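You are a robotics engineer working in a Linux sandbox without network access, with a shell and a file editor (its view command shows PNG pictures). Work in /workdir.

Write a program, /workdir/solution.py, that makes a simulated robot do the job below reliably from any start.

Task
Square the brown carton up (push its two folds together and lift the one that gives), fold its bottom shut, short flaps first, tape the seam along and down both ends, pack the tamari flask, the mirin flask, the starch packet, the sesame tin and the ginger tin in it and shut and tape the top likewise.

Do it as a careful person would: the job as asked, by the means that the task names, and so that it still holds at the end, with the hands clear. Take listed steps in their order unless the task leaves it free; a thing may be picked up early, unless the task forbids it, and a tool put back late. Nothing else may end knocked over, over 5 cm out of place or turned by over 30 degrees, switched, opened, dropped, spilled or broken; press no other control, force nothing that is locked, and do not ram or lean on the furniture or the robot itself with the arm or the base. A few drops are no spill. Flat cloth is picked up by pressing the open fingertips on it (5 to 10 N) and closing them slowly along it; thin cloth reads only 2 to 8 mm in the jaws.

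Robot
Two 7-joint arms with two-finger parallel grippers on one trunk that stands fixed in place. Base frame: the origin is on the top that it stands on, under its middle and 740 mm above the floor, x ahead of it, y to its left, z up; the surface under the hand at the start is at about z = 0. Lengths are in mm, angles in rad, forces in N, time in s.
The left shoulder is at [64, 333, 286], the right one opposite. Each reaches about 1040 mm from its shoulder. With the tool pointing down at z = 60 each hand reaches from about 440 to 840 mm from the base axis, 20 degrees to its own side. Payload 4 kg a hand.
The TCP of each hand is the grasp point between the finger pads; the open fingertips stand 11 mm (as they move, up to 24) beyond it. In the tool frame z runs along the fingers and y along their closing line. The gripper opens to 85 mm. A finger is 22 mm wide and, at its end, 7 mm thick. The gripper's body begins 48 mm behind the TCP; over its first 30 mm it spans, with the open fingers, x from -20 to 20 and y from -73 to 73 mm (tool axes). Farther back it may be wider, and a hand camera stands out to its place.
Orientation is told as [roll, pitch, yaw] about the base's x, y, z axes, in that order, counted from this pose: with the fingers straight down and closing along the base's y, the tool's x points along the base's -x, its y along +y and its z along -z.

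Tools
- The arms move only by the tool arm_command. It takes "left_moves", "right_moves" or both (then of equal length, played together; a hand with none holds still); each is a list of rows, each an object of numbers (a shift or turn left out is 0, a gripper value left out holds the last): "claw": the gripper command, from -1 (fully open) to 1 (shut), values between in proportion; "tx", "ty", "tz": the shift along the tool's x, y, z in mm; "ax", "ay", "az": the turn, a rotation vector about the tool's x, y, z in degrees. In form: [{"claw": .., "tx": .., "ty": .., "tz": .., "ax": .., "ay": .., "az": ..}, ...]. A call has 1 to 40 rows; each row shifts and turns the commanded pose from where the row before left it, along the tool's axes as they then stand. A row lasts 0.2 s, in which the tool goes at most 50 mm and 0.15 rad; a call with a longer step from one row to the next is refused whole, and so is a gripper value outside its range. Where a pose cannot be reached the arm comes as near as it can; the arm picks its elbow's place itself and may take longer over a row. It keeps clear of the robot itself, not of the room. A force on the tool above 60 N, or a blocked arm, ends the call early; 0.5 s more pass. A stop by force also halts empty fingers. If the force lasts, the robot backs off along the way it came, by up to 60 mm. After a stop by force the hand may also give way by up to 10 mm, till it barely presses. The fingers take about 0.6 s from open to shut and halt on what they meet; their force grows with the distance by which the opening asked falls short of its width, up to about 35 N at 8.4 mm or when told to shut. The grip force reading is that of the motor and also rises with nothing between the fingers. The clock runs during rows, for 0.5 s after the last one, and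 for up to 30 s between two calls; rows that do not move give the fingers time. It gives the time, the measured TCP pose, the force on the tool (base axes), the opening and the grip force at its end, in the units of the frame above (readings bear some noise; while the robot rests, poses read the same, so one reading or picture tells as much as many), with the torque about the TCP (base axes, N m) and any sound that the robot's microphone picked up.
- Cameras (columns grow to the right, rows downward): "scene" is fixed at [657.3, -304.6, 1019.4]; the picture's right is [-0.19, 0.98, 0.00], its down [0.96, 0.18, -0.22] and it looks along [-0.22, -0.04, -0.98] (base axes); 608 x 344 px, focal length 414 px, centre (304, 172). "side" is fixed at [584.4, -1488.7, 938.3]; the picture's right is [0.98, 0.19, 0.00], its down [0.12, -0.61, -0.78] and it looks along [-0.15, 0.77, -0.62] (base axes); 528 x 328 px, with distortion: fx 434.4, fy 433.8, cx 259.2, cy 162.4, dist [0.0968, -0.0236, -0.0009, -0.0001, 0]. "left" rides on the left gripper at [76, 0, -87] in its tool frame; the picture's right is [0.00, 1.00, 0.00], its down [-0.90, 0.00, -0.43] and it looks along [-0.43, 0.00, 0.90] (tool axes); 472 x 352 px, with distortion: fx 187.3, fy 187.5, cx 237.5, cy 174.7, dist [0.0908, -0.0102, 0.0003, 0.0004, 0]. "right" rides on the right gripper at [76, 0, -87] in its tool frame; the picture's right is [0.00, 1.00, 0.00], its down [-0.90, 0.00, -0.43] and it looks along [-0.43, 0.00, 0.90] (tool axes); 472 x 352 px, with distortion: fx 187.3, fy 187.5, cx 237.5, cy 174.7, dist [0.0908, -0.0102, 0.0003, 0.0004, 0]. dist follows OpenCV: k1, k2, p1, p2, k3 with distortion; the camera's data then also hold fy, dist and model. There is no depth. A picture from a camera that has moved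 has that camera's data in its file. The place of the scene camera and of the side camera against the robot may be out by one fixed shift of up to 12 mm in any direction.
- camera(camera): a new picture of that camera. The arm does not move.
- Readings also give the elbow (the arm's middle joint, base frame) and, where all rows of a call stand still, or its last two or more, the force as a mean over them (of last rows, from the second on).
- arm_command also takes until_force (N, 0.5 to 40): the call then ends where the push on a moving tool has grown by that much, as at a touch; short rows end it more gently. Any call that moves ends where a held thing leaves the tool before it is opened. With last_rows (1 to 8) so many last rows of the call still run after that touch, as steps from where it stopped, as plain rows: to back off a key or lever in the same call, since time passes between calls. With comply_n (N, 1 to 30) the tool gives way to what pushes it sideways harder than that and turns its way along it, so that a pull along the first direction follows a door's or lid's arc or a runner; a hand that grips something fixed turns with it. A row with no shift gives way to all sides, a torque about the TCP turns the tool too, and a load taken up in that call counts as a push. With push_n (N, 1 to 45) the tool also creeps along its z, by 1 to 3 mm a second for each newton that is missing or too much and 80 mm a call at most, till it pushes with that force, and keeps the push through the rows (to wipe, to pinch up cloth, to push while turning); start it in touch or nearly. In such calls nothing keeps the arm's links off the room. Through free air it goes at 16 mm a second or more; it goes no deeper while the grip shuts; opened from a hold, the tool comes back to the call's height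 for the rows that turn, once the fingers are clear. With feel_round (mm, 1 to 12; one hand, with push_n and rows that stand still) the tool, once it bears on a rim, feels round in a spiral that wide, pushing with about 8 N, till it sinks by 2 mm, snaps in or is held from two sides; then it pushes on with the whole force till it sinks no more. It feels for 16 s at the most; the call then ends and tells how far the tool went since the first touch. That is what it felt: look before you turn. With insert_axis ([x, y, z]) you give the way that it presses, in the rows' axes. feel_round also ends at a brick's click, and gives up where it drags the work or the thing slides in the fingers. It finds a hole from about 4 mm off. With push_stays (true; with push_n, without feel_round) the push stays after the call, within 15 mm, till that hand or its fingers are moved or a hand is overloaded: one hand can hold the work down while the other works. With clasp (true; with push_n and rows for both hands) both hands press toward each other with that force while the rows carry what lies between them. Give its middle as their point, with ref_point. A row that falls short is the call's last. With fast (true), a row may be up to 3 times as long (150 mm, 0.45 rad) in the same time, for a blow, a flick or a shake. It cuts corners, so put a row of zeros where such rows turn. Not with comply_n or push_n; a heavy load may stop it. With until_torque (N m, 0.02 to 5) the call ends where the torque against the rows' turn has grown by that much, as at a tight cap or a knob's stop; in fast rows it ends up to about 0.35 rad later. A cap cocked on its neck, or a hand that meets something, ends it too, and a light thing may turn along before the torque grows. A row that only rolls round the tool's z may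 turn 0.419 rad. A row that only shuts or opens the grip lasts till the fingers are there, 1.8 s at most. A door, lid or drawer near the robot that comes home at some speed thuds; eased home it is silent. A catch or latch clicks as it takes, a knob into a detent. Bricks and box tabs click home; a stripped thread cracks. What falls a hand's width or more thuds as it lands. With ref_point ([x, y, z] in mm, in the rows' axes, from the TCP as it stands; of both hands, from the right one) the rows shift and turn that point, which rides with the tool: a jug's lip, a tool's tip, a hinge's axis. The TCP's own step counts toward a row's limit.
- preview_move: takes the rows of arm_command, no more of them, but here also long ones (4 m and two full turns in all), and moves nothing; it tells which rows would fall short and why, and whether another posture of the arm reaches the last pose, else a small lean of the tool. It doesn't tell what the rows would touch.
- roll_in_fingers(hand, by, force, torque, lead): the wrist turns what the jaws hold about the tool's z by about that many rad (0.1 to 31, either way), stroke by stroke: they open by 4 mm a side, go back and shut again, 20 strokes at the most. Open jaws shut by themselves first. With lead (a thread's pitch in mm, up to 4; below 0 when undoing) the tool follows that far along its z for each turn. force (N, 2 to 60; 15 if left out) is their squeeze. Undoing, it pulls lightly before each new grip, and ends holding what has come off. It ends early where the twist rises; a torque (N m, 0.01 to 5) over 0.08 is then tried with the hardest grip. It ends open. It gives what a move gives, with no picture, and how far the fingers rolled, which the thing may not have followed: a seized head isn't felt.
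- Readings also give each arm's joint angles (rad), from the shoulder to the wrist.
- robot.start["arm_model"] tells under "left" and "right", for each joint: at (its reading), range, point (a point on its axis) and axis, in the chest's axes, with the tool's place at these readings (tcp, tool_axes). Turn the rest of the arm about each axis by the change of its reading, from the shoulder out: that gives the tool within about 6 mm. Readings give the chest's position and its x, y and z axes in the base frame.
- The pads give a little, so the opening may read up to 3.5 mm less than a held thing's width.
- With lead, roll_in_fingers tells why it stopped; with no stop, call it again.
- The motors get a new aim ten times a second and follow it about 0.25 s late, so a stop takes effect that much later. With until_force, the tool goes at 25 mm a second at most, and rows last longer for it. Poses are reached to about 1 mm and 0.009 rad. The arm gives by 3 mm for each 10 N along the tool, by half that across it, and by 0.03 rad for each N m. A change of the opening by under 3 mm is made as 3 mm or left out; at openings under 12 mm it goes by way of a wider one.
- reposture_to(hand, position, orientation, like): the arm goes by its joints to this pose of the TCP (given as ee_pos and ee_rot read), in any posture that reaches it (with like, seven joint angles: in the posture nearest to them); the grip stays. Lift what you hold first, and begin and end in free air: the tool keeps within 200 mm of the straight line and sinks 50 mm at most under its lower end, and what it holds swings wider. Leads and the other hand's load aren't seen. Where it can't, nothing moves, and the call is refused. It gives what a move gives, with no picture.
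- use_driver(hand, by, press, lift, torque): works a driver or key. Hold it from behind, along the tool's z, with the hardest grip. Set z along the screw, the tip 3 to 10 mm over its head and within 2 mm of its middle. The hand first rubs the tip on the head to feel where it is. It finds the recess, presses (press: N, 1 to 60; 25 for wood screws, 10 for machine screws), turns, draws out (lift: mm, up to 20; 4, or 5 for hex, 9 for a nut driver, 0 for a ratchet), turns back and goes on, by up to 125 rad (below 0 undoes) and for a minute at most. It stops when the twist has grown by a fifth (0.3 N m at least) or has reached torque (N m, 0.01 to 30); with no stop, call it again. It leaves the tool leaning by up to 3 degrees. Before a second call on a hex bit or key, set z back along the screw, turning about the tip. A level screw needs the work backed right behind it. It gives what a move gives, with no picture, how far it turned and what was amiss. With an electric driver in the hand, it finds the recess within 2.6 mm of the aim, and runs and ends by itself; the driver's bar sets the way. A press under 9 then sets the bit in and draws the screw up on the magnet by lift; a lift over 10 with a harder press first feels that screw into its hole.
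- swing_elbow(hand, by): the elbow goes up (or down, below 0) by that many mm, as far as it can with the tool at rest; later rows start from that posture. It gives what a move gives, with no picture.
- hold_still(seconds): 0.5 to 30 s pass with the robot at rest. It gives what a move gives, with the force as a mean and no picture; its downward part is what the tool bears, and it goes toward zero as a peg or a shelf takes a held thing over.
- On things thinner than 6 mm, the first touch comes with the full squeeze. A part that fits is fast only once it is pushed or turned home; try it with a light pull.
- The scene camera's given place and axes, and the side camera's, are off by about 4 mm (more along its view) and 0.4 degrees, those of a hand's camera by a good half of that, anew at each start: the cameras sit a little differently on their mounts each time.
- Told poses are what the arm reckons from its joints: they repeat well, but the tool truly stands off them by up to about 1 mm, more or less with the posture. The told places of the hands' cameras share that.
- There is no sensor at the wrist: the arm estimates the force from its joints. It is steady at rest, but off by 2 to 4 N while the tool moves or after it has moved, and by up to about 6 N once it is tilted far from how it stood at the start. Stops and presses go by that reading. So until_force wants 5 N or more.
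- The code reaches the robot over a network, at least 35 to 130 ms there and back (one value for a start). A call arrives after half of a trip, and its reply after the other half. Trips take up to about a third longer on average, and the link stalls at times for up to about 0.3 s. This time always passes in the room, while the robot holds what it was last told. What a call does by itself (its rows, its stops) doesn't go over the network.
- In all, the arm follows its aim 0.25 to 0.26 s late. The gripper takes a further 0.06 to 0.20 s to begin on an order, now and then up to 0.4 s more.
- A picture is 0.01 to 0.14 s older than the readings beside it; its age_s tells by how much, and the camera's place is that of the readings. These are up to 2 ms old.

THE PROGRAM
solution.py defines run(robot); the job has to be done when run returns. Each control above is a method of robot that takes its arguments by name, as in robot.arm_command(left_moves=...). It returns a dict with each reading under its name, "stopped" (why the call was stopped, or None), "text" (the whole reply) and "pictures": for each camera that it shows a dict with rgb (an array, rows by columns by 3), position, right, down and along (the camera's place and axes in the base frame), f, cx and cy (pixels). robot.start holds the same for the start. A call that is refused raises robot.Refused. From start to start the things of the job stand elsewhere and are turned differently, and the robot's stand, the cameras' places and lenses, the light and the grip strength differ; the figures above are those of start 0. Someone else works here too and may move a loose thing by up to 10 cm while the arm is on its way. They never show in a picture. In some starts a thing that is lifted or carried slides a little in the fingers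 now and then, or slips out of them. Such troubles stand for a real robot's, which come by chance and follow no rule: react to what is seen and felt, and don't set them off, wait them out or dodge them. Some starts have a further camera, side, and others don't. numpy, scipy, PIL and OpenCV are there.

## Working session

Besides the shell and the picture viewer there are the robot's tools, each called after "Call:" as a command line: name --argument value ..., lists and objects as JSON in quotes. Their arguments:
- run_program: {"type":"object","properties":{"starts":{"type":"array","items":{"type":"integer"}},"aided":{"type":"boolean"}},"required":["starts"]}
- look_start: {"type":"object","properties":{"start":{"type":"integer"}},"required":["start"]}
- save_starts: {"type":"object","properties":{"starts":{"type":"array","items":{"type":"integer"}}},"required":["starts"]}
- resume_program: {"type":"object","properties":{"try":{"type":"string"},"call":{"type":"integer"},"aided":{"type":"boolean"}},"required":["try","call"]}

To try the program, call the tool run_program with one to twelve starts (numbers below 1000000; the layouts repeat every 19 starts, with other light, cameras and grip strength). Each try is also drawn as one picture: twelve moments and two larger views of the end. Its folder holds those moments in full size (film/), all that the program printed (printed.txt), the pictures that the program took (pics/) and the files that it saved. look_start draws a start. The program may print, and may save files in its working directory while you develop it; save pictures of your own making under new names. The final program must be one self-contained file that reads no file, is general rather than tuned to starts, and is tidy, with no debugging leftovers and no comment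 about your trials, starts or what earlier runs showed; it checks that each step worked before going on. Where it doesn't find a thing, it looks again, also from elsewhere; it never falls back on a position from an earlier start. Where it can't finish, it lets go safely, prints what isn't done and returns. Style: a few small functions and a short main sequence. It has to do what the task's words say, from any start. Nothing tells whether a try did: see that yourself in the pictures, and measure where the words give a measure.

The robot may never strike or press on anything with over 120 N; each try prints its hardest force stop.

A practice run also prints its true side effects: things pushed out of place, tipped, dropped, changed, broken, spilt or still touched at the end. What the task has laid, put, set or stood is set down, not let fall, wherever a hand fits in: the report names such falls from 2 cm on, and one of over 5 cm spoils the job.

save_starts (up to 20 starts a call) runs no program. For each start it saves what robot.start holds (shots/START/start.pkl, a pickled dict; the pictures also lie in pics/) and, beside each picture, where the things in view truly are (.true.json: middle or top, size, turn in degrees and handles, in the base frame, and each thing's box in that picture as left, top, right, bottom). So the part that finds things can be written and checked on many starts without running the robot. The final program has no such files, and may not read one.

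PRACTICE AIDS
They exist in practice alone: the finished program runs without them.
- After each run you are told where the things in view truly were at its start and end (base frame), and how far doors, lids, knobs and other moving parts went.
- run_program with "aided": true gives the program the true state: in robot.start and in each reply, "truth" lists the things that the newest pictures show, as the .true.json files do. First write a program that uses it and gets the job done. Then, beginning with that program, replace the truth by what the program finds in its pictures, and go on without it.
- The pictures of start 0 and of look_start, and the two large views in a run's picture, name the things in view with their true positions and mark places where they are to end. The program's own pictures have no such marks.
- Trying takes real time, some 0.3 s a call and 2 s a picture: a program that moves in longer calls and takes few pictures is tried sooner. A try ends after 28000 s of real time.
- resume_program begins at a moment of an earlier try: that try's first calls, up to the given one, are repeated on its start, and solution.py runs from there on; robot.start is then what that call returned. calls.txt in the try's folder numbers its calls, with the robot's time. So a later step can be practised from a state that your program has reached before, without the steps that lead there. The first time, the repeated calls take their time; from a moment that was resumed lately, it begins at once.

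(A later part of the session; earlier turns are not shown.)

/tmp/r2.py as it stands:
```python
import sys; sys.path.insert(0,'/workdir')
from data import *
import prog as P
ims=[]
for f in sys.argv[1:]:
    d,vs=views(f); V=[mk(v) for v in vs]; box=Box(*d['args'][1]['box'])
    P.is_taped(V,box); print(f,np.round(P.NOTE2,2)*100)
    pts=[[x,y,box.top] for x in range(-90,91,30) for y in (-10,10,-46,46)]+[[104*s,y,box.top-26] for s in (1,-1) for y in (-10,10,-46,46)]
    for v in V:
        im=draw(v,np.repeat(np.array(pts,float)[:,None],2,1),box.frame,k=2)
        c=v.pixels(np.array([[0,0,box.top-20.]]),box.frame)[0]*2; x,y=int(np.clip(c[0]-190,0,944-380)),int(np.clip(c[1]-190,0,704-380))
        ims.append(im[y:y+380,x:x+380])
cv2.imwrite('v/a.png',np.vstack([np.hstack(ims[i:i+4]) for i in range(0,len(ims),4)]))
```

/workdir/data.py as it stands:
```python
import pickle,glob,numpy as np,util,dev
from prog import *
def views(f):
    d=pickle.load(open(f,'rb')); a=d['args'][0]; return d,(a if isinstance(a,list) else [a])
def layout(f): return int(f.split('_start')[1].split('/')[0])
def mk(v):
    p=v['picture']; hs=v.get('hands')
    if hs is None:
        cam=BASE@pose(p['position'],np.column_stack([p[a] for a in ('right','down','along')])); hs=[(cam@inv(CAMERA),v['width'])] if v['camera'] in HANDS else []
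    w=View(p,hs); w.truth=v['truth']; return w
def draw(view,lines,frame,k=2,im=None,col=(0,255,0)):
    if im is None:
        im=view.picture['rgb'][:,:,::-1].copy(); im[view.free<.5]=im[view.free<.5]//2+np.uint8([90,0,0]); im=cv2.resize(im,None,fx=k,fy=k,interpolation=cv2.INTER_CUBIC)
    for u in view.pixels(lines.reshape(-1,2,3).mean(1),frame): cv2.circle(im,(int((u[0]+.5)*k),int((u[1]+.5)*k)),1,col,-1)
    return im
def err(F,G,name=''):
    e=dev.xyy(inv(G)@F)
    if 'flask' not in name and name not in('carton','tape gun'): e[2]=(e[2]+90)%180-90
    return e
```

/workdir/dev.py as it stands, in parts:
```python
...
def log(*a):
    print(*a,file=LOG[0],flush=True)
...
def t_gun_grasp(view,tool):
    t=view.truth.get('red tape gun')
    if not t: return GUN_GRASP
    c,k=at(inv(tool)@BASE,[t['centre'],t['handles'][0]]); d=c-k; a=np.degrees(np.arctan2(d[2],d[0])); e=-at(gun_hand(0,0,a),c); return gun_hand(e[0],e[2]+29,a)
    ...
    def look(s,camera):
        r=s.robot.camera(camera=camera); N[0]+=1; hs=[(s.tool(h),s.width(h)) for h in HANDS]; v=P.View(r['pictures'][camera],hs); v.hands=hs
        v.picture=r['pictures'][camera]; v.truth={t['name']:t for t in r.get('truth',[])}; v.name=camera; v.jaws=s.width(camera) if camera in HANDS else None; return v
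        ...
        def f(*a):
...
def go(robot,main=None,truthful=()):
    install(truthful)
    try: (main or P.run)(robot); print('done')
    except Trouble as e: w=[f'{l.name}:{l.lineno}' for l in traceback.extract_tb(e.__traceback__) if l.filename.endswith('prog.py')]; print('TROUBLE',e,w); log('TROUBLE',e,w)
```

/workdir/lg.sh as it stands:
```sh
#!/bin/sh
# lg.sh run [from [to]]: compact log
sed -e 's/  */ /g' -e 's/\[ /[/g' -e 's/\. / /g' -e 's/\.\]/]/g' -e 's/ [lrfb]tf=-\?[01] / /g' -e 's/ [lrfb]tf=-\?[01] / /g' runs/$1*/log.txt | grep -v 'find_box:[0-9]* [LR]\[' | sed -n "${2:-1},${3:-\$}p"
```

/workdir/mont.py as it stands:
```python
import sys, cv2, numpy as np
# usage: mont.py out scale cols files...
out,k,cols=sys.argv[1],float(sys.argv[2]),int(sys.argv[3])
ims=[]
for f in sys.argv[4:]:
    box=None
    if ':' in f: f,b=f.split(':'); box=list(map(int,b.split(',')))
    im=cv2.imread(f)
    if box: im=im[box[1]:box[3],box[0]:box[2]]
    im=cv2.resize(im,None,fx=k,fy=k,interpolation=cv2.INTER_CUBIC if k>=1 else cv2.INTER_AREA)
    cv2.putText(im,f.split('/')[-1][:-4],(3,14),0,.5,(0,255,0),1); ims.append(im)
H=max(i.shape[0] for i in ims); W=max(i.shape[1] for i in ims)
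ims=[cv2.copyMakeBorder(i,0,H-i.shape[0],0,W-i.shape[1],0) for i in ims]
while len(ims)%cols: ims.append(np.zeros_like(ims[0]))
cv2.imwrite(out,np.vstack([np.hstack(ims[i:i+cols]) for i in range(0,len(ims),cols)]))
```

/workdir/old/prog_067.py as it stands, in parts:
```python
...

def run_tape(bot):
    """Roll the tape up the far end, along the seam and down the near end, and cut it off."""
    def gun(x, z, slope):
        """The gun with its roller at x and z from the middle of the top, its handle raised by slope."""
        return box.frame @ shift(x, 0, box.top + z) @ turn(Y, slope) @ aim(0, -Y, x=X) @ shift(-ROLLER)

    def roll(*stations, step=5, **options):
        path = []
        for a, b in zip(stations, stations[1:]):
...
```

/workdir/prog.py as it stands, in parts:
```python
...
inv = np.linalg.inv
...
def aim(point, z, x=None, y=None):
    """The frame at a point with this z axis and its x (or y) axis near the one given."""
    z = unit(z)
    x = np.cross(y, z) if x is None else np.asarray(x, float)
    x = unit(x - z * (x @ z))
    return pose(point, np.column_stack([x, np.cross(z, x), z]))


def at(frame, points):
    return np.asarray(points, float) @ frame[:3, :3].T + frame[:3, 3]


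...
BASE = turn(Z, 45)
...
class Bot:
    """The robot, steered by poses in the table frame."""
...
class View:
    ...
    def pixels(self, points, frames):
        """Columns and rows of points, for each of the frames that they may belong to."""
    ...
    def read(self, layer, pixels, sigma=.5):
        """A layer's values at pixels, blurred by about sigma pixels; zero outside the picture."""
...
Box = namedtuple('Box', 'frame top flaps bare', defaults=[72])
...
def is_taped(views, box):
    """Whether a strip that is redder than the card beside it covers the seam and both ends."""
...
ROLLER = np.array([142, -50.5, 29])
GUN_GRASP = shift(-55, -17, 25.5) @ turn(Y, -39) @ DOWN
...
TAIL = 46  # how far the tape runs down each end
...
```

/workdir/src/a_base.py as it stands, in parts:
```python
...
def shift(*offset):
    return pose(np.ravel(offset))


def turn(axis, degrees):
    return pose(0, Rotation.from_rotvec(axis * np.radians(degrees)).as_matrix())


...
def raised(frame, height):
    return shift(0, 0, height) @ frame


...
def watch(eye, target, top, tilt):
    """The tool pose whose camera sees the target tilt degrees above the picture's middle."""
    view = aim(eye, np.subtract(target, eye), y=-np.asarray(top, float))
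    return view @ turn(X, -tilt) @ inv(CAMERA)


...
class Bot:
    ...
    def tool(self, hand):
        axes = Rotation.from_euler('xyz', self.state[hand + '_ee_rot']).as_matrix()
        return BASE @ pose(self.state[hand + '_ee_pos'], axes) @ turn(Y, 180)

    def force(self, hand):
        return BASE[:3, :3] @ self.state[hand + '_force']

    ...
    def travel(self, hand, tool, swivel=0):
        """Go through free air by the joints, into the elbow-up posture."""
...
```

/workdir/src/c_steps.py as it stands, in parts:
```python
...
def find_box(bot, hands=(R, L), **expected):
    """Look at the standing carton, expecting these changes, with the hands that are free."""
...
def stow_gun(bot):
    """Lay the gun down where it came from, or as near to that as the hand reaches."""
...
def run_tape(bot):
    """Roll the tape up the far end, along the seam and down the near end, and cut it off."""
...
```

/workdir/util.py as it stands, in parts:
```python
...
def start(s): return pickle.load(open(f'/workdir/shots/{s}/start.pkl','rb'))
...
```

View /workdir/v/a.png

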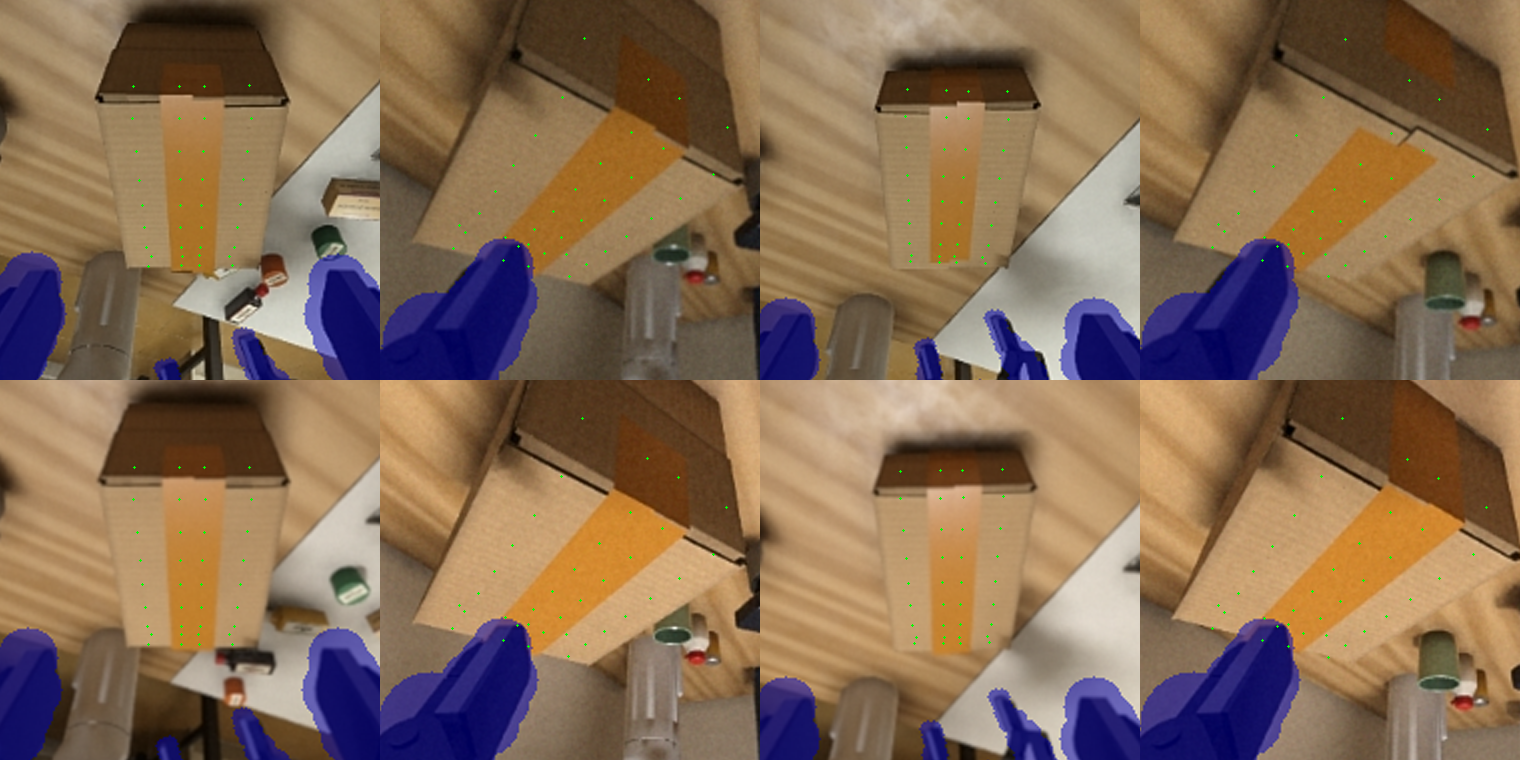

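```bash
cd /workdir && for k in 114 115; do echo == $k; ./lg.sh 067_start$k | grep -E 'run_tape|gun_grasp|fold_long_flaps:85|locate_box' | tail -32 | head -25| cut -c1-175 | sed -e 's/ tilt 90.*//' -e 's/run_tape//' ; done; grep -n 'def run_tape' old/prog_067.py
```

```text
== 114
 #202 put:1112 locate_box q0.50 [205.5 177.7 83.9] [0 2 -52 -58] err [1.9 -2.3 0.9] [1 2 1 -8] [[130.8 184.6 50 ] yaw 83.0
 #219 put:1112 locate_box q0.45 [207.6 179.6 83.5] [0 2 -52 -54] err [0.4 -4 -0.5] [1 2 1 -4] [[132.2 187.4 50 ] yaw 84.0
 #235 put:1112 locate_box q0.41 [204.9 180.3 84.2] [0 4 -52 -42] err [0.8 -1.2 0.2] [1 4 1 8] [[132.2 187.4 50 ] yaw 84.0
 #251 put:1112 locate_box q0.43 [208.8 181.1 84.3] [0 -24 -54 -72] err [2 -5 0.3] [1 -24 -1 -22] [[132.2 187.4 50 ] yaw 84.0
 #263 find_box:617 locate_box q0.51 [209.7 182.1 85.9] [2 -2 -52 -46] err [4.2 -2.9 0.9] [3 -2 0 4] [[135.1 184.6 50 ] yaw 85.0
 #274 find_box:617 locate_box q0.48 [208.3 182.7 85.9] [0 -2 -12 -18] err [4.6 -1.4 0.9] [1 -2 2 -0] [[135.1 184.6 50 ] yaw 85.0
 #288 find_box:617 locate_box q0.52 [255.1 145.3 118.4] [0 0 -16 -14] err [1.5 -3.9 0.4] [0 0 -2 4] [[189.5 108.9 50 ] yaw 118.0
 #300 find_box:617 locate_box q0.54 [254.7 146.7 118.7] [72 70 -16 -14] err [3 -4.1 0.7] [-1 -2 -2 4] [[189.5 108.9 50 ] yaw 118.0
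#309 797s fold_long_flaps:850 L[278 92 121] e0 F[-1.3 -0.8 5.4] w66.0 
#310 799s fold_long_flaps:850 L[278 92 119] e5 F[-1.8 0.4 13.5] w67.2 
#311 800s fold_long_flaps:851 R[288 194 235] e1 F[-0.9 0.4 0 ] w0.0 
 #314 find_box:617 locate_box q0.37 [254.7 145.3 118.9] [90 90 90 90] None [[188.8 108.2 50 ] yaw 118.0
 #323 gun_grasp:916 locate_held_gun q0.76 [-58.6 -17 36.4] a42.5 [-55.8 -17 28.1] a43.3
#324 837s :951 R[192 252 359] e1 F[-0.4 -1.8 -3.5] w21.9 
 #325 gun_grasp:916 locate_held_gun q0.81 [-58.3 -17 33.5] a43.2 [-55.7 -17 28.5] a43.2
#326 840s :953 R[195 263 257] e1 F[-0.4 -1.1 -3.2] w21.9 
#327 843s :954 R[205 243 258] e3 F[-4 4.6 -4.1] w22.4 heard: rip 
#328 847s :955 R[231 198 311] e6 F[-1.3 1 10.1] w21.9 heard: rip, rip, rip 
#329 849s :956 L[141 126 182] e1 F[1.1 -1.3 0.9] w85.2 
#330 856s :957 R[378 -67 230] e3 F[-1.1 -0.6 6.4] w22.8 heard: rip, rip, rip, rip 
#331 858s :958 L[231 181 114] e7 F[-1.4 0.6 18 ] w85.7 
#332 862s :959 R[392 -93 214] e2 F[1.2 -0.5 -1.8] w21.9 
#333 864s :961 R[390 -89 213] e0 F[1.8 -3.5 -1.1] w21.9 
#334 866s :962 R[390 -87 184] e0 F[2.1 -5.4 -0.4] w21.9 
#335 869s :964 R[357 -32 235] e1 F[2.5 -5.4 -2.3] w22.8 heard: snap 
== 115
 #317 put:1112 locate_box q0.49 [254.8 174.5 85 ] [0 4 -50 -58] err [-1.5 -1 -0 ] [-0 4 2 -8] [[182.4 182.4 50 ] yaw 85.0
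 #334 put:1112 locate_box q0.48 [255.9 173.8 84.9] [2 4 -54 -58] err [-2.1 -2.2 -0.1] [2 4 -2 -8] [[182.4 182.4 50 ] yaw 85.0
 #350 put:1112 locate_box q0.45 [256.9 173.9 85.3] [2 4 -54 -60] err [-1.9 -3.3 0.3] [2 4 -2 -10] [[182.4 182.4 50 ] yaw 85.0
 #366 put:1112 locate_box q0.52 [257.2 174.2 85.3] [2 90 -52 -64] err [-1.5 -3.5 0.3] [2 90 0 -14] [[182.4 182.4 50 ] yaw 85.0
 #378 find_box:617 locate_box q0.49 [256.9 175.1 85.9] [0 0 -46 -46] err [-0.1 -2.4 0.9] [-0 0 6 4] [[183.1 181.7 50 ] yaw 85.0
 #389 find_box:617 locate_box q0.48 [256.6 175.3 86.2] [0 0 -14 -14] err [0.1 -2.1 1.2] [-0 0 1 3] [[183.1 181.7 50 ] yaw 85.0
 #403 find_box:617 locate_box q0.51 [248.8 143.7 118.9] [2 2 -12 -16] err [0.5 0.6 -0.1] [2 2 3 1] [[186.7 108.9 50 ] yaw 119.0
 #415 find_box:617 locate_box q0.54 [250.7 143.1 119 ] [72 68 -14 -14] err [-0.9 -0.7 0 ] [-0 -3 1 3] [[186.7 108.9 50 ] yaw 119.0
#424 999s fold_long_flaps:850 L[274 89 121] e1 F[-1.9 2.6 4.4] w65.6 
#425 1000s fold_long_flaps:850 L[275 89 120] e5 F[-1.5 1.6 11.2] w65.9 
#426 1001s fold_long_flaps:851 R[284 191 235] e1 F[2.5 -1.1 -2.4] w0.0 
 #429 find_box:617 locate_box q0.43 [249.1 145.8 120.1] [90 90 90 90] None [[186 108.2 50 ] yaw 119.0
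 #438 gun_grasp:916 locate_held_gun q0.72 [-58.1 -17 29.8] a39.7 [-56.5 -17 24.8] a39.6
#439 1037s :951 R[184 251 360] e0 F[-0.1 -1 -3.6] w21.9 
 #440 gun_grasp:916 locate_held_gun q0.79 [-59.5 -17 31.4] a38.9 [-55.9 -17 26 ] a39.6
#441 1040s :953 R[185 261 259] e1 F[0.6 1.2 -4.3] w21.9 
#442 1042s :954 R[197 241 260] e3 F[-3.4 5.7 -5.7] w21.9 heard: rip 
#443 1047s :955 R[222 198 312] e6 F[-1 1.8 8.3] w21.9 heard: rip, rip, rip 
#444 1048s :956 L[135 124 183] e1 F[1.8 2.3 0.1] w85.3 
#445 1055s :957 R[375 -66 231] e4 F[-2.5 1 4.1] w21.9 heard: rip, rip, rip, rip, rip 
#446 1058s :958 L[225 181 113] e6 F[0.3 0.6 15.9] w85.6 
#447 1062s :959 R[390 -91 214] e1 F[0.6 0.8 -6.6] w21.9 heard: rip 
#448 1063s :961 R[389 -88 214] e0 F[1.8 -6.4 -3.3] w21.9 heard: rip 
#449 1065s :962 R[389 -87 184] e0 F[2.9 -5.9 -2.1] w21.9 heard: rip 
#450 1068s :964 R[356 -34 236] e3 F[4.5 -6.8 -2.6] w21.9 heard: snap 
936:def run_tape(bot):
```

```bash
cd /workdir && sed -n 328,337p runs/067_start114/calls.txt | cut -c1-120; ls runs/067_start114/see | tail -12 | tr '\n' ' '; grep -h 'locate_held_gun' runs/06[4-7]*/log.txt | sed -e 's/  */ /g' | awk '{print $4,$5,$6,$7,$8,$9,$10,$11,$12,$13,$14}' | head -30
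cat > solution.py <<'E'
import sys; sys.path.insert(0,'/workdir')
import dev, pickle
from dev import *
def main(robot):
    bot=Bot(robot); D='/workdir/runs/067_start114/see/'
    bot.box=box=Box(*pickle.load(open(D+'314_locate_box.pkl','rb'))['result']['box'])
    d=pickle.load(open(D+'325_locate_held_gun.pkl','rb')); grasp=inv(d['result'])@d['args'][1]@GUN_GRASP
    bot.carrying='tape gun'
    def gun(x, z, slope): return box.frame @ shift(x, 0, box.top + z) @ turn(Y, slope) @ aim(0, -Y, x=X) @ shift(-ROLLER)
    def roll(*stations, step=5, **options):
        path = []
        for a, b in zip(stations, stations[1:]):
            count = int(max(np.hypot(b[0] - a[0], b[1] - a[1]) / step, abs(b[2] - a[2]) / 2)) + 1
            path += [gun(*station) @ grasp for station in np.linspace(a, b, count + 1)[1:]]
        bot.go(R, path, **options); tell()
    def tell():
        v=bot.look(R); cv2.imwrite(f'w{N[0]:03d}.png',v.picture['rgb'][:,:,::-1]); t=v.truth
        g=t_gun_grasp(v,bot.tool(R)); c=t.get('brown carton'); f=lambda g:at(inv(box.frame)@bot.tool(R)@inv(g),ROLLER)-box.top*Z
        log('     roller',f(grasp),'true',f(g) if 'red tape gun' in t else None,'F',bot.force(R)@box.frame[:3,:3],c and at(inv(box.frame)@BASE,c['centre']),{n[13:]:t[n]['now'] for n in t if 'top flap' in n})
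    hold=partial(on_seam,box); bot.goal[R]=gun(60,2,80)@grasp; bot.goal[L]=hold(40,105,70)
    roll((60, 2, 80), (-15, -1, 55), (-90, -4, 30.5))
    bot.go(L, [hold(45, 0, 30), hold(45, 0, -6)], step=15); tell()
    S=[(-90,-4,30.5),(-96,-3.6,30),(-101,-3.3,30),(-105,-3,30),(-109,-3,30),(-112,-3,30),(-117,-8,30),(-117,-16,30)]
    for a,b in zip(S,S[1:]): roll(a,b,step=3)
    press = dict(push_n=7, insert_axis=(box.frame[:3, 0] @ bot.goal[R][:3, :3]).tolist())
    bot.go(R, bot.goal[R], wait=4, **press); tell()
    bot.go(R, raised(bot.goal[R], 16 - TAIL), step=4, **press); tell()
    cv2.imwrite('side.png',bot.look('side').picture['rgb'][:,:,::-1]) if 'side' in robot.start['pictures'] else 0
def run(robot): dev.go(robot,main)
E
```

```text
328 847.2 s arm_command
329 848.8 s arm_command
330 855.7 s arm_command
331 858.5 s arm_command
332 862.1 s arm_command
333 863.7 s arm_command
334 865.9 s arm_command
335 869.2 s arm_command
336 871.6 s arm_command
337 873.0 s arm_command
288_locate_box.pkl 300_locate_box.pkl 314_locate_box.pkl 317_locate.pkl 323_locate_held_gun.pkl 325_locate_held_gun.pkl 340_locate_held_gun.pkl 350_locate_box.pkl 353_is_taped.pkl 361_locate_box.pkl 371_locate_box.pkl 381_locate_box.pkl q0.32 [-53.6 -17. -4.8] a39.9 [-52.5 -17. -4.1] a38.6  
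q0.27 False [-51.5 -17. -4.6] a38.5     
q0.25 False [-52.7 -17. -3.5] a39.1     
q0.68 [-53.5 -17. -4.4] a38.6 [-52. -17. -4.3] a38.9  
q0.78 [-54.1 -17. -5.5] a40.2 [-52.4 -17. -4.6] a39.5  
q0.68 [-52.7 -17. -4.5] a39.4 [-52.1 -17. -3.4] a39.1  
q0.66 [-59.7 -17. 33.9] a50.1 [-59.4 -17. 32.8] a48.8  
q0.74 [-60.6 -17. 33.9] a50.1 [-59.5 -17. 32.6] a49.0  
q0.66 [-60.1 -17. 33.2] a50.5 [-59.8 -17. 32.8] a48.7  
q0.76 [-58.6 -17. 36.4] a42.5 [-55.8 -17. 28.1] a43.3  
q0.81 [-58.3 -17. 33.5] a43.2 [-55.7 -17. 28.5] a43.2  
q0.72 [-59. -17. 34.6] a41.8 [-56.4 -17. 27.9] a41.9  
q0.74 [-59.1 -17. 31.3] a39.9 [-57.7 -17. 25.9] a40.1  
q0.79 [-60.8 -17. 32.9] a38.9 [-56.8 -17. 27. ] a39.7 
q0.72 [-59.8 -17. 31.5] a39.4 [-58.2 -17. 25.9] a39.4  
q0.72 [-58.1 -17. 29.8] a39.7 [-56.5 -17. 24.8] a39.6  
q0.79 [-59.5 -17. 31.4] a38.9 [-55.9 -17. 26. ] a39.6 
q0.72 [-58.1 -17. 28.9] a39.4 [-57.9 -17. 24.4] a39.1  
q0.65 [-54.5 -17. 26.1] a38.6 [-54.2 -17. 25.5] a39.0  
q0.78 [-54.1 -17. 23.5] a39.2 [-54.6 -17. 24.5] a38.8  
q0.60 [-58.1 -17. 23.5] a36.5 [-58.1 -17. 23.8] a36.3  
```

Call:
resume_program --try "067_start114" --call 329 --aided true

```text
start 114: the program ran to its end; ended at 871 s after 22 calls; force stops 0; side effects: carton back top is still touched; carton front top is still touched; tape gun is still touched; picture: runs/071_start114/film.png
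truly, at the start (base frame, mm): brown carton middle [523.0, -475.0, 2.0], turned -57.0 degrees; tamari flask middle [268.0, -482.0, 17.0], turned 43.0 degrees; brown carton inside top [488.0, -498.0, 74.0], turned -57.0 degrees; mirin flask middle [250.0, -356.0, 17.0], turned -156.0 degrees; starch packet middle [463.0, -264.0, 18.0], turned 158.0 degrees; sesame tin middle [423.0, -347.0, 19.0], turned 56.0 degrees; ginger tin middle [330.0, -392.0, 20.0], turned -159.0 degrees; brown carton back bottom flap middle [528.0, -638.0, 11.0], turned to 0.0 degrees (shut 90.0, open 0.0); brown carton front bottom flap middle [453.0, -520.0, 2.0], turned to 0.0 degrees (shut 90.0, open 0.0); brown carton left bottom flap middle [440.0, -493.0, 8.0], turned to 0.0 degrees (shut 90.0, open 0.0); brown carton right bottom flap middle [548.0, -661.0, 4.0], turned to -0.0 degrees (shut 90.0, open 0.0); brown carton back wall middle [599.0, -592.0, 11.0], turned to 178.0 degrees (shut 90.0, open 0.0); brown carton left wall middle [507.0, -449.0, 8.0], turned to 2.0 degrees (shut 90.0, open 0.0); brown carton right wall middle [615.0, -618.0, 4.0], turned to 2.0 degrees (shut 90.0, open 0.0); brown carton back top flap middle [669.0, -547.0, 11.0], turned to 0.0 degrees (shut 90.0, open 0.0); brown carton left top flap middle [574.0, -406.0, 8.0], turned to 0.0 degrees (shut 90.0, open 0.0)
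truly, at the end (base frame, mm): brown carton middle [210.0, -58.0, 50.0], turned 73.0 degrees; tamari flask middle [310.0, -3.0, 24.0], turned 164.0 degrees; brown carton inside top [279.0, -79.0, 8.0], turned 73.0 degrees; mirin flask middle [291.0, -55.0, 22.0], turned -16.0 degrees; starch packet middle [272.0, -144.0, 25.0], turned -16.0 degrees; sesame tin middle [236.0, -84.0, 25.0], turned 136.0 degrees; ginger tin middle [316.0, -103.0, 25.0], turned -44.0 degrees; brown carton back top flap middle [315.0, -85.0, 98.0], turned to 90.3 degrees (shut 90.0, open 0.0); brown carton front top flap middle [244.0, -68.0, 98.0], turned to 90.3 degrees (shut 90.0, open 0.0); red tape gun middle [233.0, -284.0, 170.0], turned 72.0 degrees; brown carton right wall middle [309.0, 21.0, 50.0], turned to 88.0 degrees (shut 90.0, open 0.0); brown carton back wall middle [349.0, -95.0, 50.0], turned to 92.0 degrees (shut 90.0, open 0.0); brown carton right bottom flap middle [300.0, -14.0, 5.0], turned to 89.7 degrees (shut 90.0, open 0.0); brown carton left top flap middle [259.0, -140.0, 94.0], turned to 90.0 degrees (shut 90.0, open 0.0); brown carton back bottom flap middle [315.0, -85.0, 2.0], turned to 90.0 degrees (shut 90.0, open 0.0); brown carton front bottom flap middle [244.0, -68.0, 2.0], turned to 90.0 degrees (shut 90.0, open 0.0)
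truly, parts that move: brown carton back bottom flap turns from 90 (shut) to 0 (open) degrees: 0 at the start, -60.1 to 90.3 on the way, 90 at the end; brown carton front bottom flap turns from 90 (shut) to 0 (open) degrees: 0 at the start, -4.7 to 91 on the way, 90 at the end; brown carton left bottom flap turns from 90 (shut) to 0 (open) degrees: 0 at the start, 0 to 132.4 on the way, 89.7 at the end; brown carton right bottom flap turns from 90 (shut) to 0 (open) degrees: -0 at the start, -0 to 129.5 on the way, 89.7 at the end; brown carton back wall turns from 90 (shut) to 0 (open) degrees: 178 at the start, 46.9 to 178 on the way, 92 at the end; brown carton left wall turns from 90 (shut) to 0 (open) degrees: 2 at the start, 2 to 133.1 on the way, 88 at the end; brown carton right wall turns from 90 (shut) to 0 (open) degrees: 2 at the start, 2 to 133.1 on the way, 88 at the end; brown carton back top flap turns from 90 (shut) to 0 (open) degrees: 0 at the start, -55.4 to 90.3 on the way, 90.3 at the end
done
```

```bash
cd /workdir; ./lg.sh 071 | cut -c1-200
```

```text
#1 856s R[378 -67 230] e4 F[-1.1 -0.6 6.4] w22.8 heard: rip, rip, rip, rip 
 roller [-84.9 -0.2 5.7] true [-86.9 -8.6 6.7] F [-0 1.2 6.4] [-1.6 75.4 50 ] {'front top flap': 90.3, 'back top flap': 90.3, 'left top flap': 90.0}
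#3 859s L[232 181 114] e6 F[-0.4 -0.4 18.6] w85.7 
 roller [-84.9 -0.1 5.5] true [-87.2 -6.2 6.8] F [0 1.4 6.1] [-1.6 75.4 50 ] {'back top flap': 90.3, 'front top flap': 90.3, 'left top flap': 90.0}
#5 860s R[382 -74 229] e3 F[-1.1 -0.6 4.1] w22.8 
 roller [-91.7 -0.6 5.5] true [-94.6 -8 7 ] F [0.1 1.3 4.1] [-1.6 75.4 50 ] {'back top flap': 90.3, 'front top flap': 90.3, 'left top flap': 90.0}
#7 861s R[384 -78 229] e3 F[-0.1 -0.1 3.7] w22.8 
 roller [-96.4 -0.4 5.5] true [-98.9 -9.1 6.9] F [-0.1 0.2 3.7] [-1.6 75.4 50 ] {'back top flap': 90.3, 'front top flap': 90.3, 'left top flap': 90.0}
#9 862s R[387 -83 228] e3 F[3.2 -2.2 4.4] w22.4 
 roller [-104.4 -2.9 2.1] true [-107.3 -13.5 3.7] F [-3.5 -1.7 4.4] [-1.6 75.4 50 ] {'back top flap': 90.3, 'front top flap': 90.3, 'left top flap': 90.0}
#11 863s R[389 -86 228] e2 F[1.5 -2.3 2 ] w22.4 
 roller [-109.6 -1.2 -0.1] true [-111.6 -10.4 1 ] F [-2.8 -0.2 2 ] [-1.6 75.4 50 ] {'back top flap': 90.3, 'front top flap': 90.3, 'left top flap': 90.0}
#13 864s R[390 -88 226] e2 F[0.1 -0.1 -1.6] w21.9 
 roller [-114.1 -1.3 -3.7] true [-115.9 -13.4 -2.6] F [-0.2 -0.1 -1.6] [-1.6 75.4 50 ] {'back top flap': 90.3, 'front top flap': 90.3, 'left top flap': 90.0}
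#15 866s R[393 -92 221] e2 F[0.1 -1.3 -1.9] w21.9 
 roller [-118.7 -1 -8.9] true [-120.9 -13.9 -7.6] F [-1.2 0.6 -1.9] [-1.6 75.4 50 ] {'back top flap': 90.3, 'front top flap': 90.3, 'left top flap': 90.0}
#17 867s R[392 -92 214] e1 F[0.4 -1.8 -1.7] w21.9 
 roller [-118.5 -0.9 -16.5] true [-120.7 -13.9 -15.2] F [-1.8 0.5 -1.7] [-1.6 75.4 50 ] {'back top flap': 90.3, 'front top flap': 90.3, 'left top flap': 90.0}
#19 868s R[390 -88 214] e0 F[1.7 -6.4 -1.3] w21.9 
 roller [-114 -0.7 -17.5] true [-116.4 -12.4 -16 ] F [-6.4 1.6 -1.3] [-1.6 75.4 50 ] {'back top flap': 90.3, 'front top flap': 90.3, 'left top flap': 90.0}
#21 871s R[390 -87 184] e0 F[2.1 -6.1 -0.5] w21.9 
 roller [-113.7 -1.5 -47.5] true [-116.3 -15.1 -45.9] F [-6.3 1.1 -0.5] [-1.6 75.4 50 ] {'back top flap': 90.3, 'front top flap': 90.3, 'left top flap': 90.0}
```

```bash
cd /workdir/runs/071_start114 && ls *.png film | head -40 | tr '\n' ' '; python /workdir/mont.py /workdir/v/a.png 1.6 4 w002.png:130,20,350,200 w008.png:130,20,350,200 w014.png:130,20,350,200 w022.png:130,20,350,200; ./../../lg.sh 067_start114 >/dev/null 2>&1; cd /workdir; ./lg.sh 067_start114 | grep run_tape | head -11 | cut -c1-120
```

```text
film.png w002.png w004.png w006.png w008.png w010.png w012.png w014.png w016.png w018.png w020.png w022.png  film: 00_0s.png 01_43s.png 02_85s.png 03_116s.png 04_151s.png 05_196s.png 06_273s.png 07_352s.png 08_443s.png 09_556s.png 10_777s.png 11_871s.png #99 249s run_tape:951 R[178 251 429] e0 F[-1 -0.4 -3.2] w21.9 
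#101 251s run_tape:953 R[182 262 328] e1 F[-0.5 -1.3 -2.3] w21.9 
#102 254s run_tape:954 R[193 241 329] e2 F[-3.5 4.9 -3.1] w21.9 heard: rip 
#103 258s run_tape:955 R[217 197 384] e8 F[-1.6 1.3 10.8] w21.9 heard: rip, rip, rip 
#104 260s run_tape:956 L[127 125 252] e1 F[1.1 -0.8 1.9] w85.2 
#105 267s run_tape:957 R[361 -72 301] e4 F[-1.1 -0.7 6.4] w22.8 heard: rip, rip, rip, rip, rip 
#106 270s run_tape:958 L[217 179 183] e6 F[-1.4 1.8 17.7] w85.7 
#107 273s run_tape:959 R[376 -99 284] e2 F[0.1 -1.8 -1.7] w21.9 heard: rip 
#108 275s run_tape:961 R[376 -98 285] e0 F[2.2 -6 -0.6] w21.9 heard: rip 
#109 277s run_tape:962 R[375 -98 254] e0 F[2.8 -6.8 0.3] w21.9 heard: rip, rip 
#110 280s run_tape:964 R[345 -41 306] e1 F[2.3 -7.3 -1.4] w21.9 heard: snap 
```

View /workdir/v/a.png

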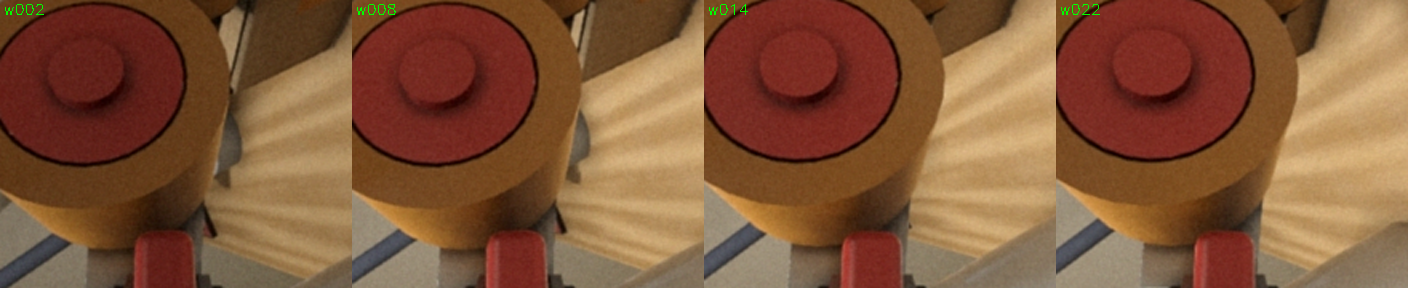

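```bash
cd /workdir && python - <<'E'
s=open('solution.py').read()
a=s.index("    roll((60, 2, 80)"); b=s.index("def run(robot)")
s=s[:a]+'''    S=[(x,np.interp(x,[-90,-15,60],[-4,-1,2]),np.interp(x,[-90,-15,60],[30.5,55,80])) for x in (60,-15,-30,-45,-60,-75,-90)]
    for a,b in zip(S,S[1:]): roll(a,b)
    roll(S[-1],(-75,-8,35)); roll((-75,-8,35),(-100,-8,35))
    roll((-100,-8,35),(-100,30,35)); roll((-100,30,35),(-130,30,30),(-130,-30,30))
    press = dict(push_n=7, insert_axis=(box.frame[:3, 0] @ bot.goal[R][:3, :3]).tolist())
    bot.go(L, [hold(45, 0, 30), hold(45, 0, -6)], step=15)
    bot.go(R, bot.goal[R], wait=8, **press)
    x, _, z = at(inv(box.frame) @ bot.goal[R] @ inv(grasp), ROLLER) - box.top * Z
    roll((x, z, 30), (x, z, 54))
    roll((x, z, 54), (x - 40, z, 54), (-170, 60, 50), step=20)
    bot.go(L, [hold(45,0,20),hold(-55,0,20),hold(-55,0,-5)],85)
    run_tape(bot)
    stow_gun(bot)
    box = find_box(bot, bare=48)
    bot.travel(R, box.frame @ watch([-205, -80, box.top + 130], [-100, 0, box.top - 30], -Z, 15))
    is_taped([bot.look(hand) for hand in HANDS], box)
'''+s[b:]
s=s.replace("bot.carrying='tape gun'","bot.carrying='tape gun'; bot.homes['tape gun']=GUN_AT_HAND")
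s=s.replace("bot.go(R, path, **options); tell()","bot.go(R, path, **options)")
open('solution.py','w').write(s)
E
```

```text
(no output)
```

Call:
resume_program --try "067_start114" --call 329 --aided false

```text
start 114: the program ran to its end; ended at 958 s after 45 calls; force stops 0; side effects: none; picture: runs/072_start114/film.png
truly, at the start (base frame, mm): brown carton middle [523.0, -475.0, 2.0], turned -57.0 degrees; tamari flask middle [268.0, -482.0, 17.0], turned 43.0 degrees; brown carton inside top [488.0, -498.0, 74.0], turned -57.0 degrees; mirin flask middle [250.0, -356.0, 17.0], turned -156.0 degrees; starch packet middle [463.0, -264.0, 18.0], turned 158.0 degrees; sesame tin middle [423.0, -347.0, 19.0], turned 56.0 degrees; ginger tin middle [330.0, -392.0, 20.0], turned -159.0 degrees; brown carton back bottom flap middle [528.0, -638.0, 11.0], turned to 0.0 degrees (shut 90.0, open 0.0); brown carton front bottom flap middle [453.0, -520.0, 2.0], turned to 0.0 degrees (shut 90.0, open 0.0); brown carton left bottom flap middle [440.0, -493.0, 8.0], turned to 0.0 degrees (shut 90.0, open 0.0); brown carton right bottom flap middle [548.0, -661.0, 4.0], turned to -0.0 degrees (shut 90.0, open 0.0); brown carton back wall middle [599.0, -592.0, 11.0], turned to 178.0 degrees (shut 90.0, open 0.0); brown carton left wall middle [507.0, -449.0, 8.0], turned to 2.0 degrees (shut 90.0, open 0.0); brown carton right wall middle [615.0, -618.0, 4.0], turned to 2.0 degrees (shut 90.0, open 0.0); brown carton back top flap middle [669.0, -547.0, 11.0], turned to 0.0 degrees (shut 90.0, open 0.0); brown carton left top flap middle [574.0, -406.0, 8.0], turned to 0.0 degrees (shut 90.0, open 0.0)
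truly, at the end (base frame, mm): brown carton middle [210.0, -59.0, 50.0], turned 73.0 degrees; brown carton left top flap middle [259.0, -141.0, 94.0], turned to 90.0 degrees (shut 90.0, open 0.0); brown carton left wall middle [250.0, -175.0, 50.0], turned to 87.9 degrees (shut 90.0, open 0.0); brown carton back top flap middle [315.0, -86.0, 98.0], turned to 90.3 degrees (shut 90.0, open 0.0); brown carton front top flap middle [244.0, -70.0, 98.0], turned to 90.3 degrees (shut 90.0, open 0.0); brown carton back wall middle [349.0, -97.0, 50.0], turned to 92.1 degrees (shut 90.0, open 0.0); brown carton right top flap middle [300.0, -15.0, 94.0], turned to 90.0 degrees (shut 90.0, open 0.0); brown carton right wall middle [310.0, 19.0, 50.0], turned to 87.9 degrees (shut 90.0, open 0.0)
truly, parts that move: brown carton back bottom flap turns from 90 (shut) to 0 (open) degrees: 0 at the start, 0 to 0 on the way, 0 at the end; brown carton front bottom flap turns from 90 (shut) to 0 (open) degrees: 0 at the start, 0 to 0 on the way, 0 at the end; brown carton left bottom flap turns from 90 (shut) to 0 (open) degrees: 0 at the start, 0 to 89.7 on the way, 89.7 at the end; brown carton right bottom flap turns from 90 (shut) to 0 (open) degrees: -0 at the start, -0 to -0 on the way, -0 at the end; brown carton back wall turns from 90 (shut) to 0 (open) degrees: 178 at the start, 92 to 178 on the way, 92.1 at the end; brown carton left wall turns from 90 (shut) to 0 (open) degrees: 2 at the start, 2 to 88 on the way, 87.9 at the end; brown carton right wall turns from 90 (shut) to 0 (open) degrees: 2 at the start, 2 to 88 on the way, 87.9 at the end; brown carton back top flap turns from 90 (shut) to 0 (open) degrees: 0 at the start, 0 to 90.4 on the way, 90.3 at the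 end
#34 stow_gun:932 stopped in row 7 (right hand): the force on the tool changed by as much as was asked; the commanded pose now lies on the row's line, as far along as the tool got
done
```

```bash
cd /workdir; ./lg.sh 072 | cut -c1-120 | head -32; sed -i 's/range(0,len(ims),4)/range(0,len(ims),4)/' /tmp/r2.py; python /tmp/r2.py runs/072*/see/*taped*
```

```text
#1 852s R[308 57 287] e5 F[-0.6 0.8 9.3] w22.4 heard: rip, rip 
#2 854s R[323 31 278] e5 F[-0.4 1.4 7.8] w22.4 heard: rip 
#3 855s R[337 5 268] e4 F[-0.2 -0.4 7.1] w22.4 heard: rip 
#4 857s R[351 -20 256] e4 F[-0.1 -0 6.5] w22.8 
#5 858s R[365 -44 244] e4 F[-0.1 -1.1 5.9] w22.8 
#6 860s R[378 -68 230] e4 F[-0.2 0.9 5.6] w22.8 
#7 861s R[366 -46 239] e5 F[1 -2.4 7.2] w23.6 
#8 863s R[377 -67 238] e4 F[-0.8 -0.2 6.1] w24.0 
#9 865s R[378 -68 273] e2 F[-0.3 -2.3 -2.5] w21.9 
#10 869s R[398 -105 200] e1 F[-0.1 -1.1 -1.3] w21.9 
#11 872s L[231 181 114] e7 F[-0.8 -0.3 19.3] w85.7 
#12 875s R[394 -95 200] e0 F[-0.7 -2 -2.5] w21.9 
#13 878s R[361 -37 252] e1 F[0.1 -1.8 -4.1] w21.9 
#14 880s R[391 -92 335] e0 F[0.2 -0.8 -3.8] w21.9 heard: snap 
#15 881s L[280 92 113] e5 F[-1.8 0.8 14.1] w85.7 
#16 885s run_tape:953 R[194 252 361] e2 F[-0.8 -1.9 -3.7] w21.9 
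 #17 gun_grasp:918 locate_held_gun q0.82 [-58.8 -17 34.8] a40.6 False
#18 888s run_tape:955 R[196 264 259] e1 F[-1.4 -1.3 -2.9] w21.9 
#19 891s run_tape:956 R[208 244 259] e3 F[-4.5 3.8 -3.8] w22.4 heard: rip 
#20 895s run_tape:957 R[232 200 311] e6 F[-2.1 0.4 7.8] w21.9 heard: rip, rip, rip 
#21 897s run_tape:958 L[141 126 182] e1 F[1.4 -0.4 1.2] w85.2 
#22 904s run_tape:959 R[379 -67 228] e2 F[-0.6 -2.1 4.7] w22.8 heard: rip, rip, rip, rip 
#23 907s run_tape:960 L[231 181 114] e6 F[-2.4 1 18.8] w85.7 
#24 910s run_tape:961 R[393 -91 212] e1 F[0 -1.4 -1.2] w21.9 
#25 912s run_tape:963 R[391 -88 212] e0 F[0.5 -4.9 -1.9] w21.9 
#26 914s run_tape:964 R[390 -87 184] e0 F[2.3 -6.3 0.2] w22.4 
#27 917s run_tape:966 R[358 -32 235] e1 F[1.5 -7.6 -1.3] w22.8 heard: snap 
#28 920s run_tape:967 R[392 -91 335] e1 F[-0.6 -0.4 -4.5] w22.4 
#29 921s run_tape:968 L[195 162 261] e2 F[0.8 0 0.2] w85.2 
#30 922s stow_gun:928 R[520 40 300] e1 F[-0.1 -1.8 -2.8] w21.9 
#31 925s stow_gun:929 R[816 -75 196] e1 F[-0.1 -0.8 -3.2] w21.9 
 #32 gun_grasp:918 locate_held_gun q0.73 [-59.5 -17 35.7] a41.3 FalseTraceback (most recent call last):
  File "/tmp/r2.py", line 6, in <module>
    d,vs=views(f); V=[mk(v) for v in vs]; box=Box(*d['args'][1]['box'])
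         ~~~~~^^^
  File "/workdir/data.py", line 4, in views
    d=pickle.load(open(f,'rb')); a=d['args'][0]; return d,(a if isinstance(a,list) else [a])
                  ~~~~^^^^^^^^
FileNotFoundError: [Errno 2] No such file or directory: 'runs/072*/see/*taped*'
```

View /workdir/v/a.png

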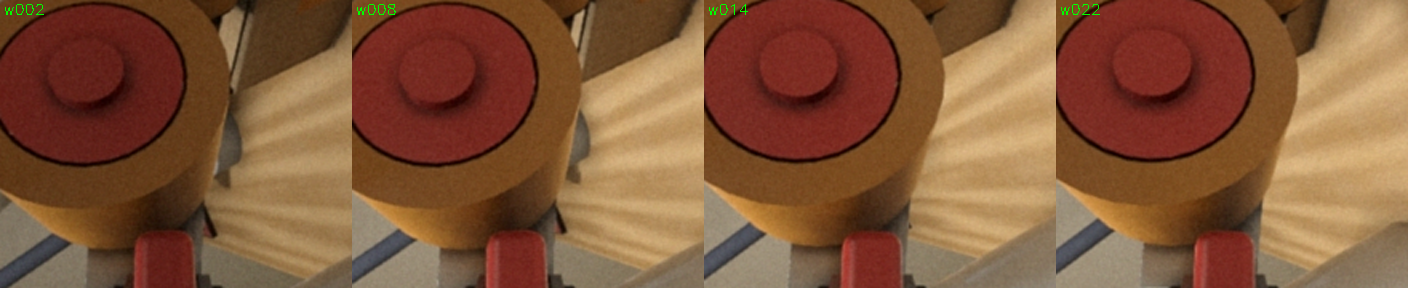

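```bash
cd /workdir && ls runs/072_start114/pics | tail -6 | tr '\n' ' '; cat > /tmp/r3.py <<'E'
import sys; sys.path.insert(0,'/workdir')
from data import *
ims=[]
for f in ('runs/067_start114/see/317_locate.pkl',):
    d,vs=views(f); v=mk(vs[0]); F=d['result']
    for z in (0,54):
        g=np.array([[(x,y,z) for x in np.arange(60,190,.33)] for y in np.arange(45,-85,-.33)])
        px=v.pixels(g,F); im=cv2.remap(v.picture['rgb'][:,:,::-1],px,None,cv2.INTER_CUBIC)
        cv2.circle(im,(int((142-60)/.33),int((45+50.5)/.33)),int(11.5/.33),(0,255,0),1); ims.append(im)
    print(at(inv(F),v.eye))
fs=sorted(glob.glob('runs/072_start114/pics/*.png'))[-2:]
for f in fs: ims.append(cv2.resize(cv2.imread(f)[0:220,126:346],(394,394),interpolation=cv2.INTER_CUBIC))
cv2.imwrite('v/a.png',np.hstack([i[:394,:394] for i in ims]))
E
python /tmp/r3.py
```

```text
422_left.json 422_left.png 424_left.json 424_left.png 425_right.json 425_right.png [-85.  -17.5 257.2]
```

View /workdir/v/a.png

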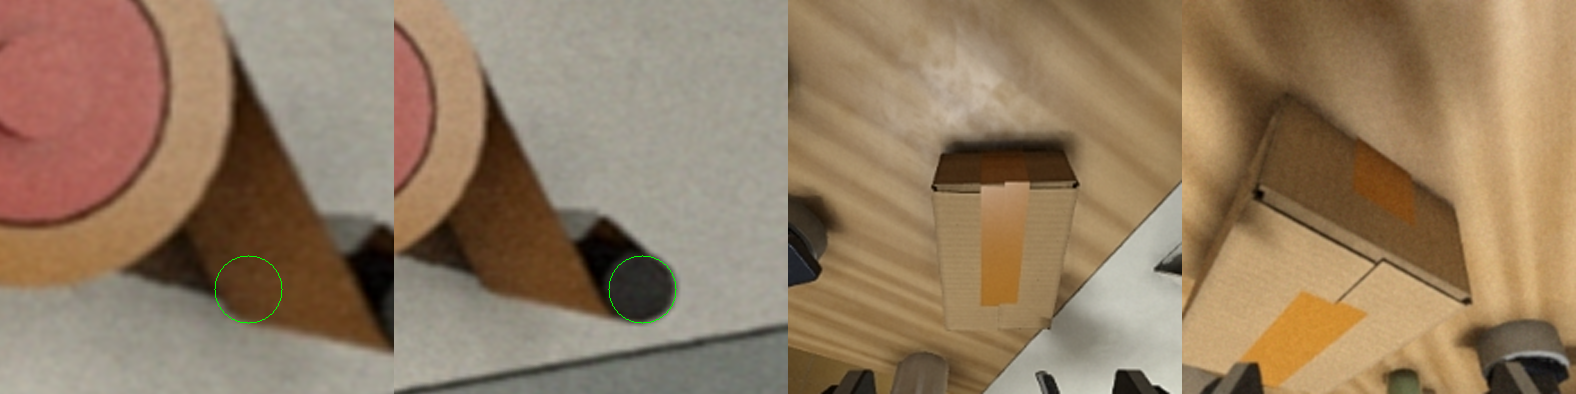

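```bash
cd /workdir && python - <<'E'
s=open('solution.py').read()
a=s.index("    def gun(x"); b=s.index("def run(robot)")
s=s[:a]+'''    def gun(x, z, slope, tilt=0, y=0): return box.frame @ shift(x, y, box.top + z) @ turn(X,tilt) @ turn(Y, slope) @ aim(0, -Y, x=X) @ shift(-ROLLER)
    def roll(*stations, step=5, **options):
        path = []
        for a, b in zip(stations, stations[1:]):
            count = int(max(np.hypot(b[0] - a[0], b[1] - a[1]) / step, abs(b[2] - a[2]) / 2)) + 1
            path += [gun(*station) @ grasp for station in np.linspace(a, b, count + 1)[1:]]
        bot.go(R, path, **options)
    hold=partial(on_seam,box); bot.goal[R]=gun(60,2,80)@grasp; bot.goal[L]=hold(40,105,70)
    now=(60,2,80,0); head=60
    roll(now,(60,3,45,0)); now=(60,3,45,0)
    bot.travel(L, box.frame@watch([190,30,box.top+90],[0,0,box.top],-Z,10))
    for z,slope,tilt in ((-4,30,0),(4,30,0),(-4,30,3),(-4,30,-3),(-2,45,0),(0,60,0)):
        a=(head+15,z,slope,tilt); b=(head-35,z,slope,tilt)
        roll(now,(now[0],16,*now[2:]),(a[0],16,*a[2:]),step=8); roll((a[0],16,*a[2:]),a,b); now=b
        ripped='rip' in bot.state['text'].replace('grip','')
        v=bot.look(L); cv2.imwrite(f'w{N[0]:03d}.png',v.picture['rgb'][:,:,::-1])
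        log('   variant',z,slope,tilt,'to',b[0],ripped)
        if ripped: head=max(head-35,-60)
'''+s[b:]
open('solution.py','w').write(s)
E
```

```text
(no output)
```

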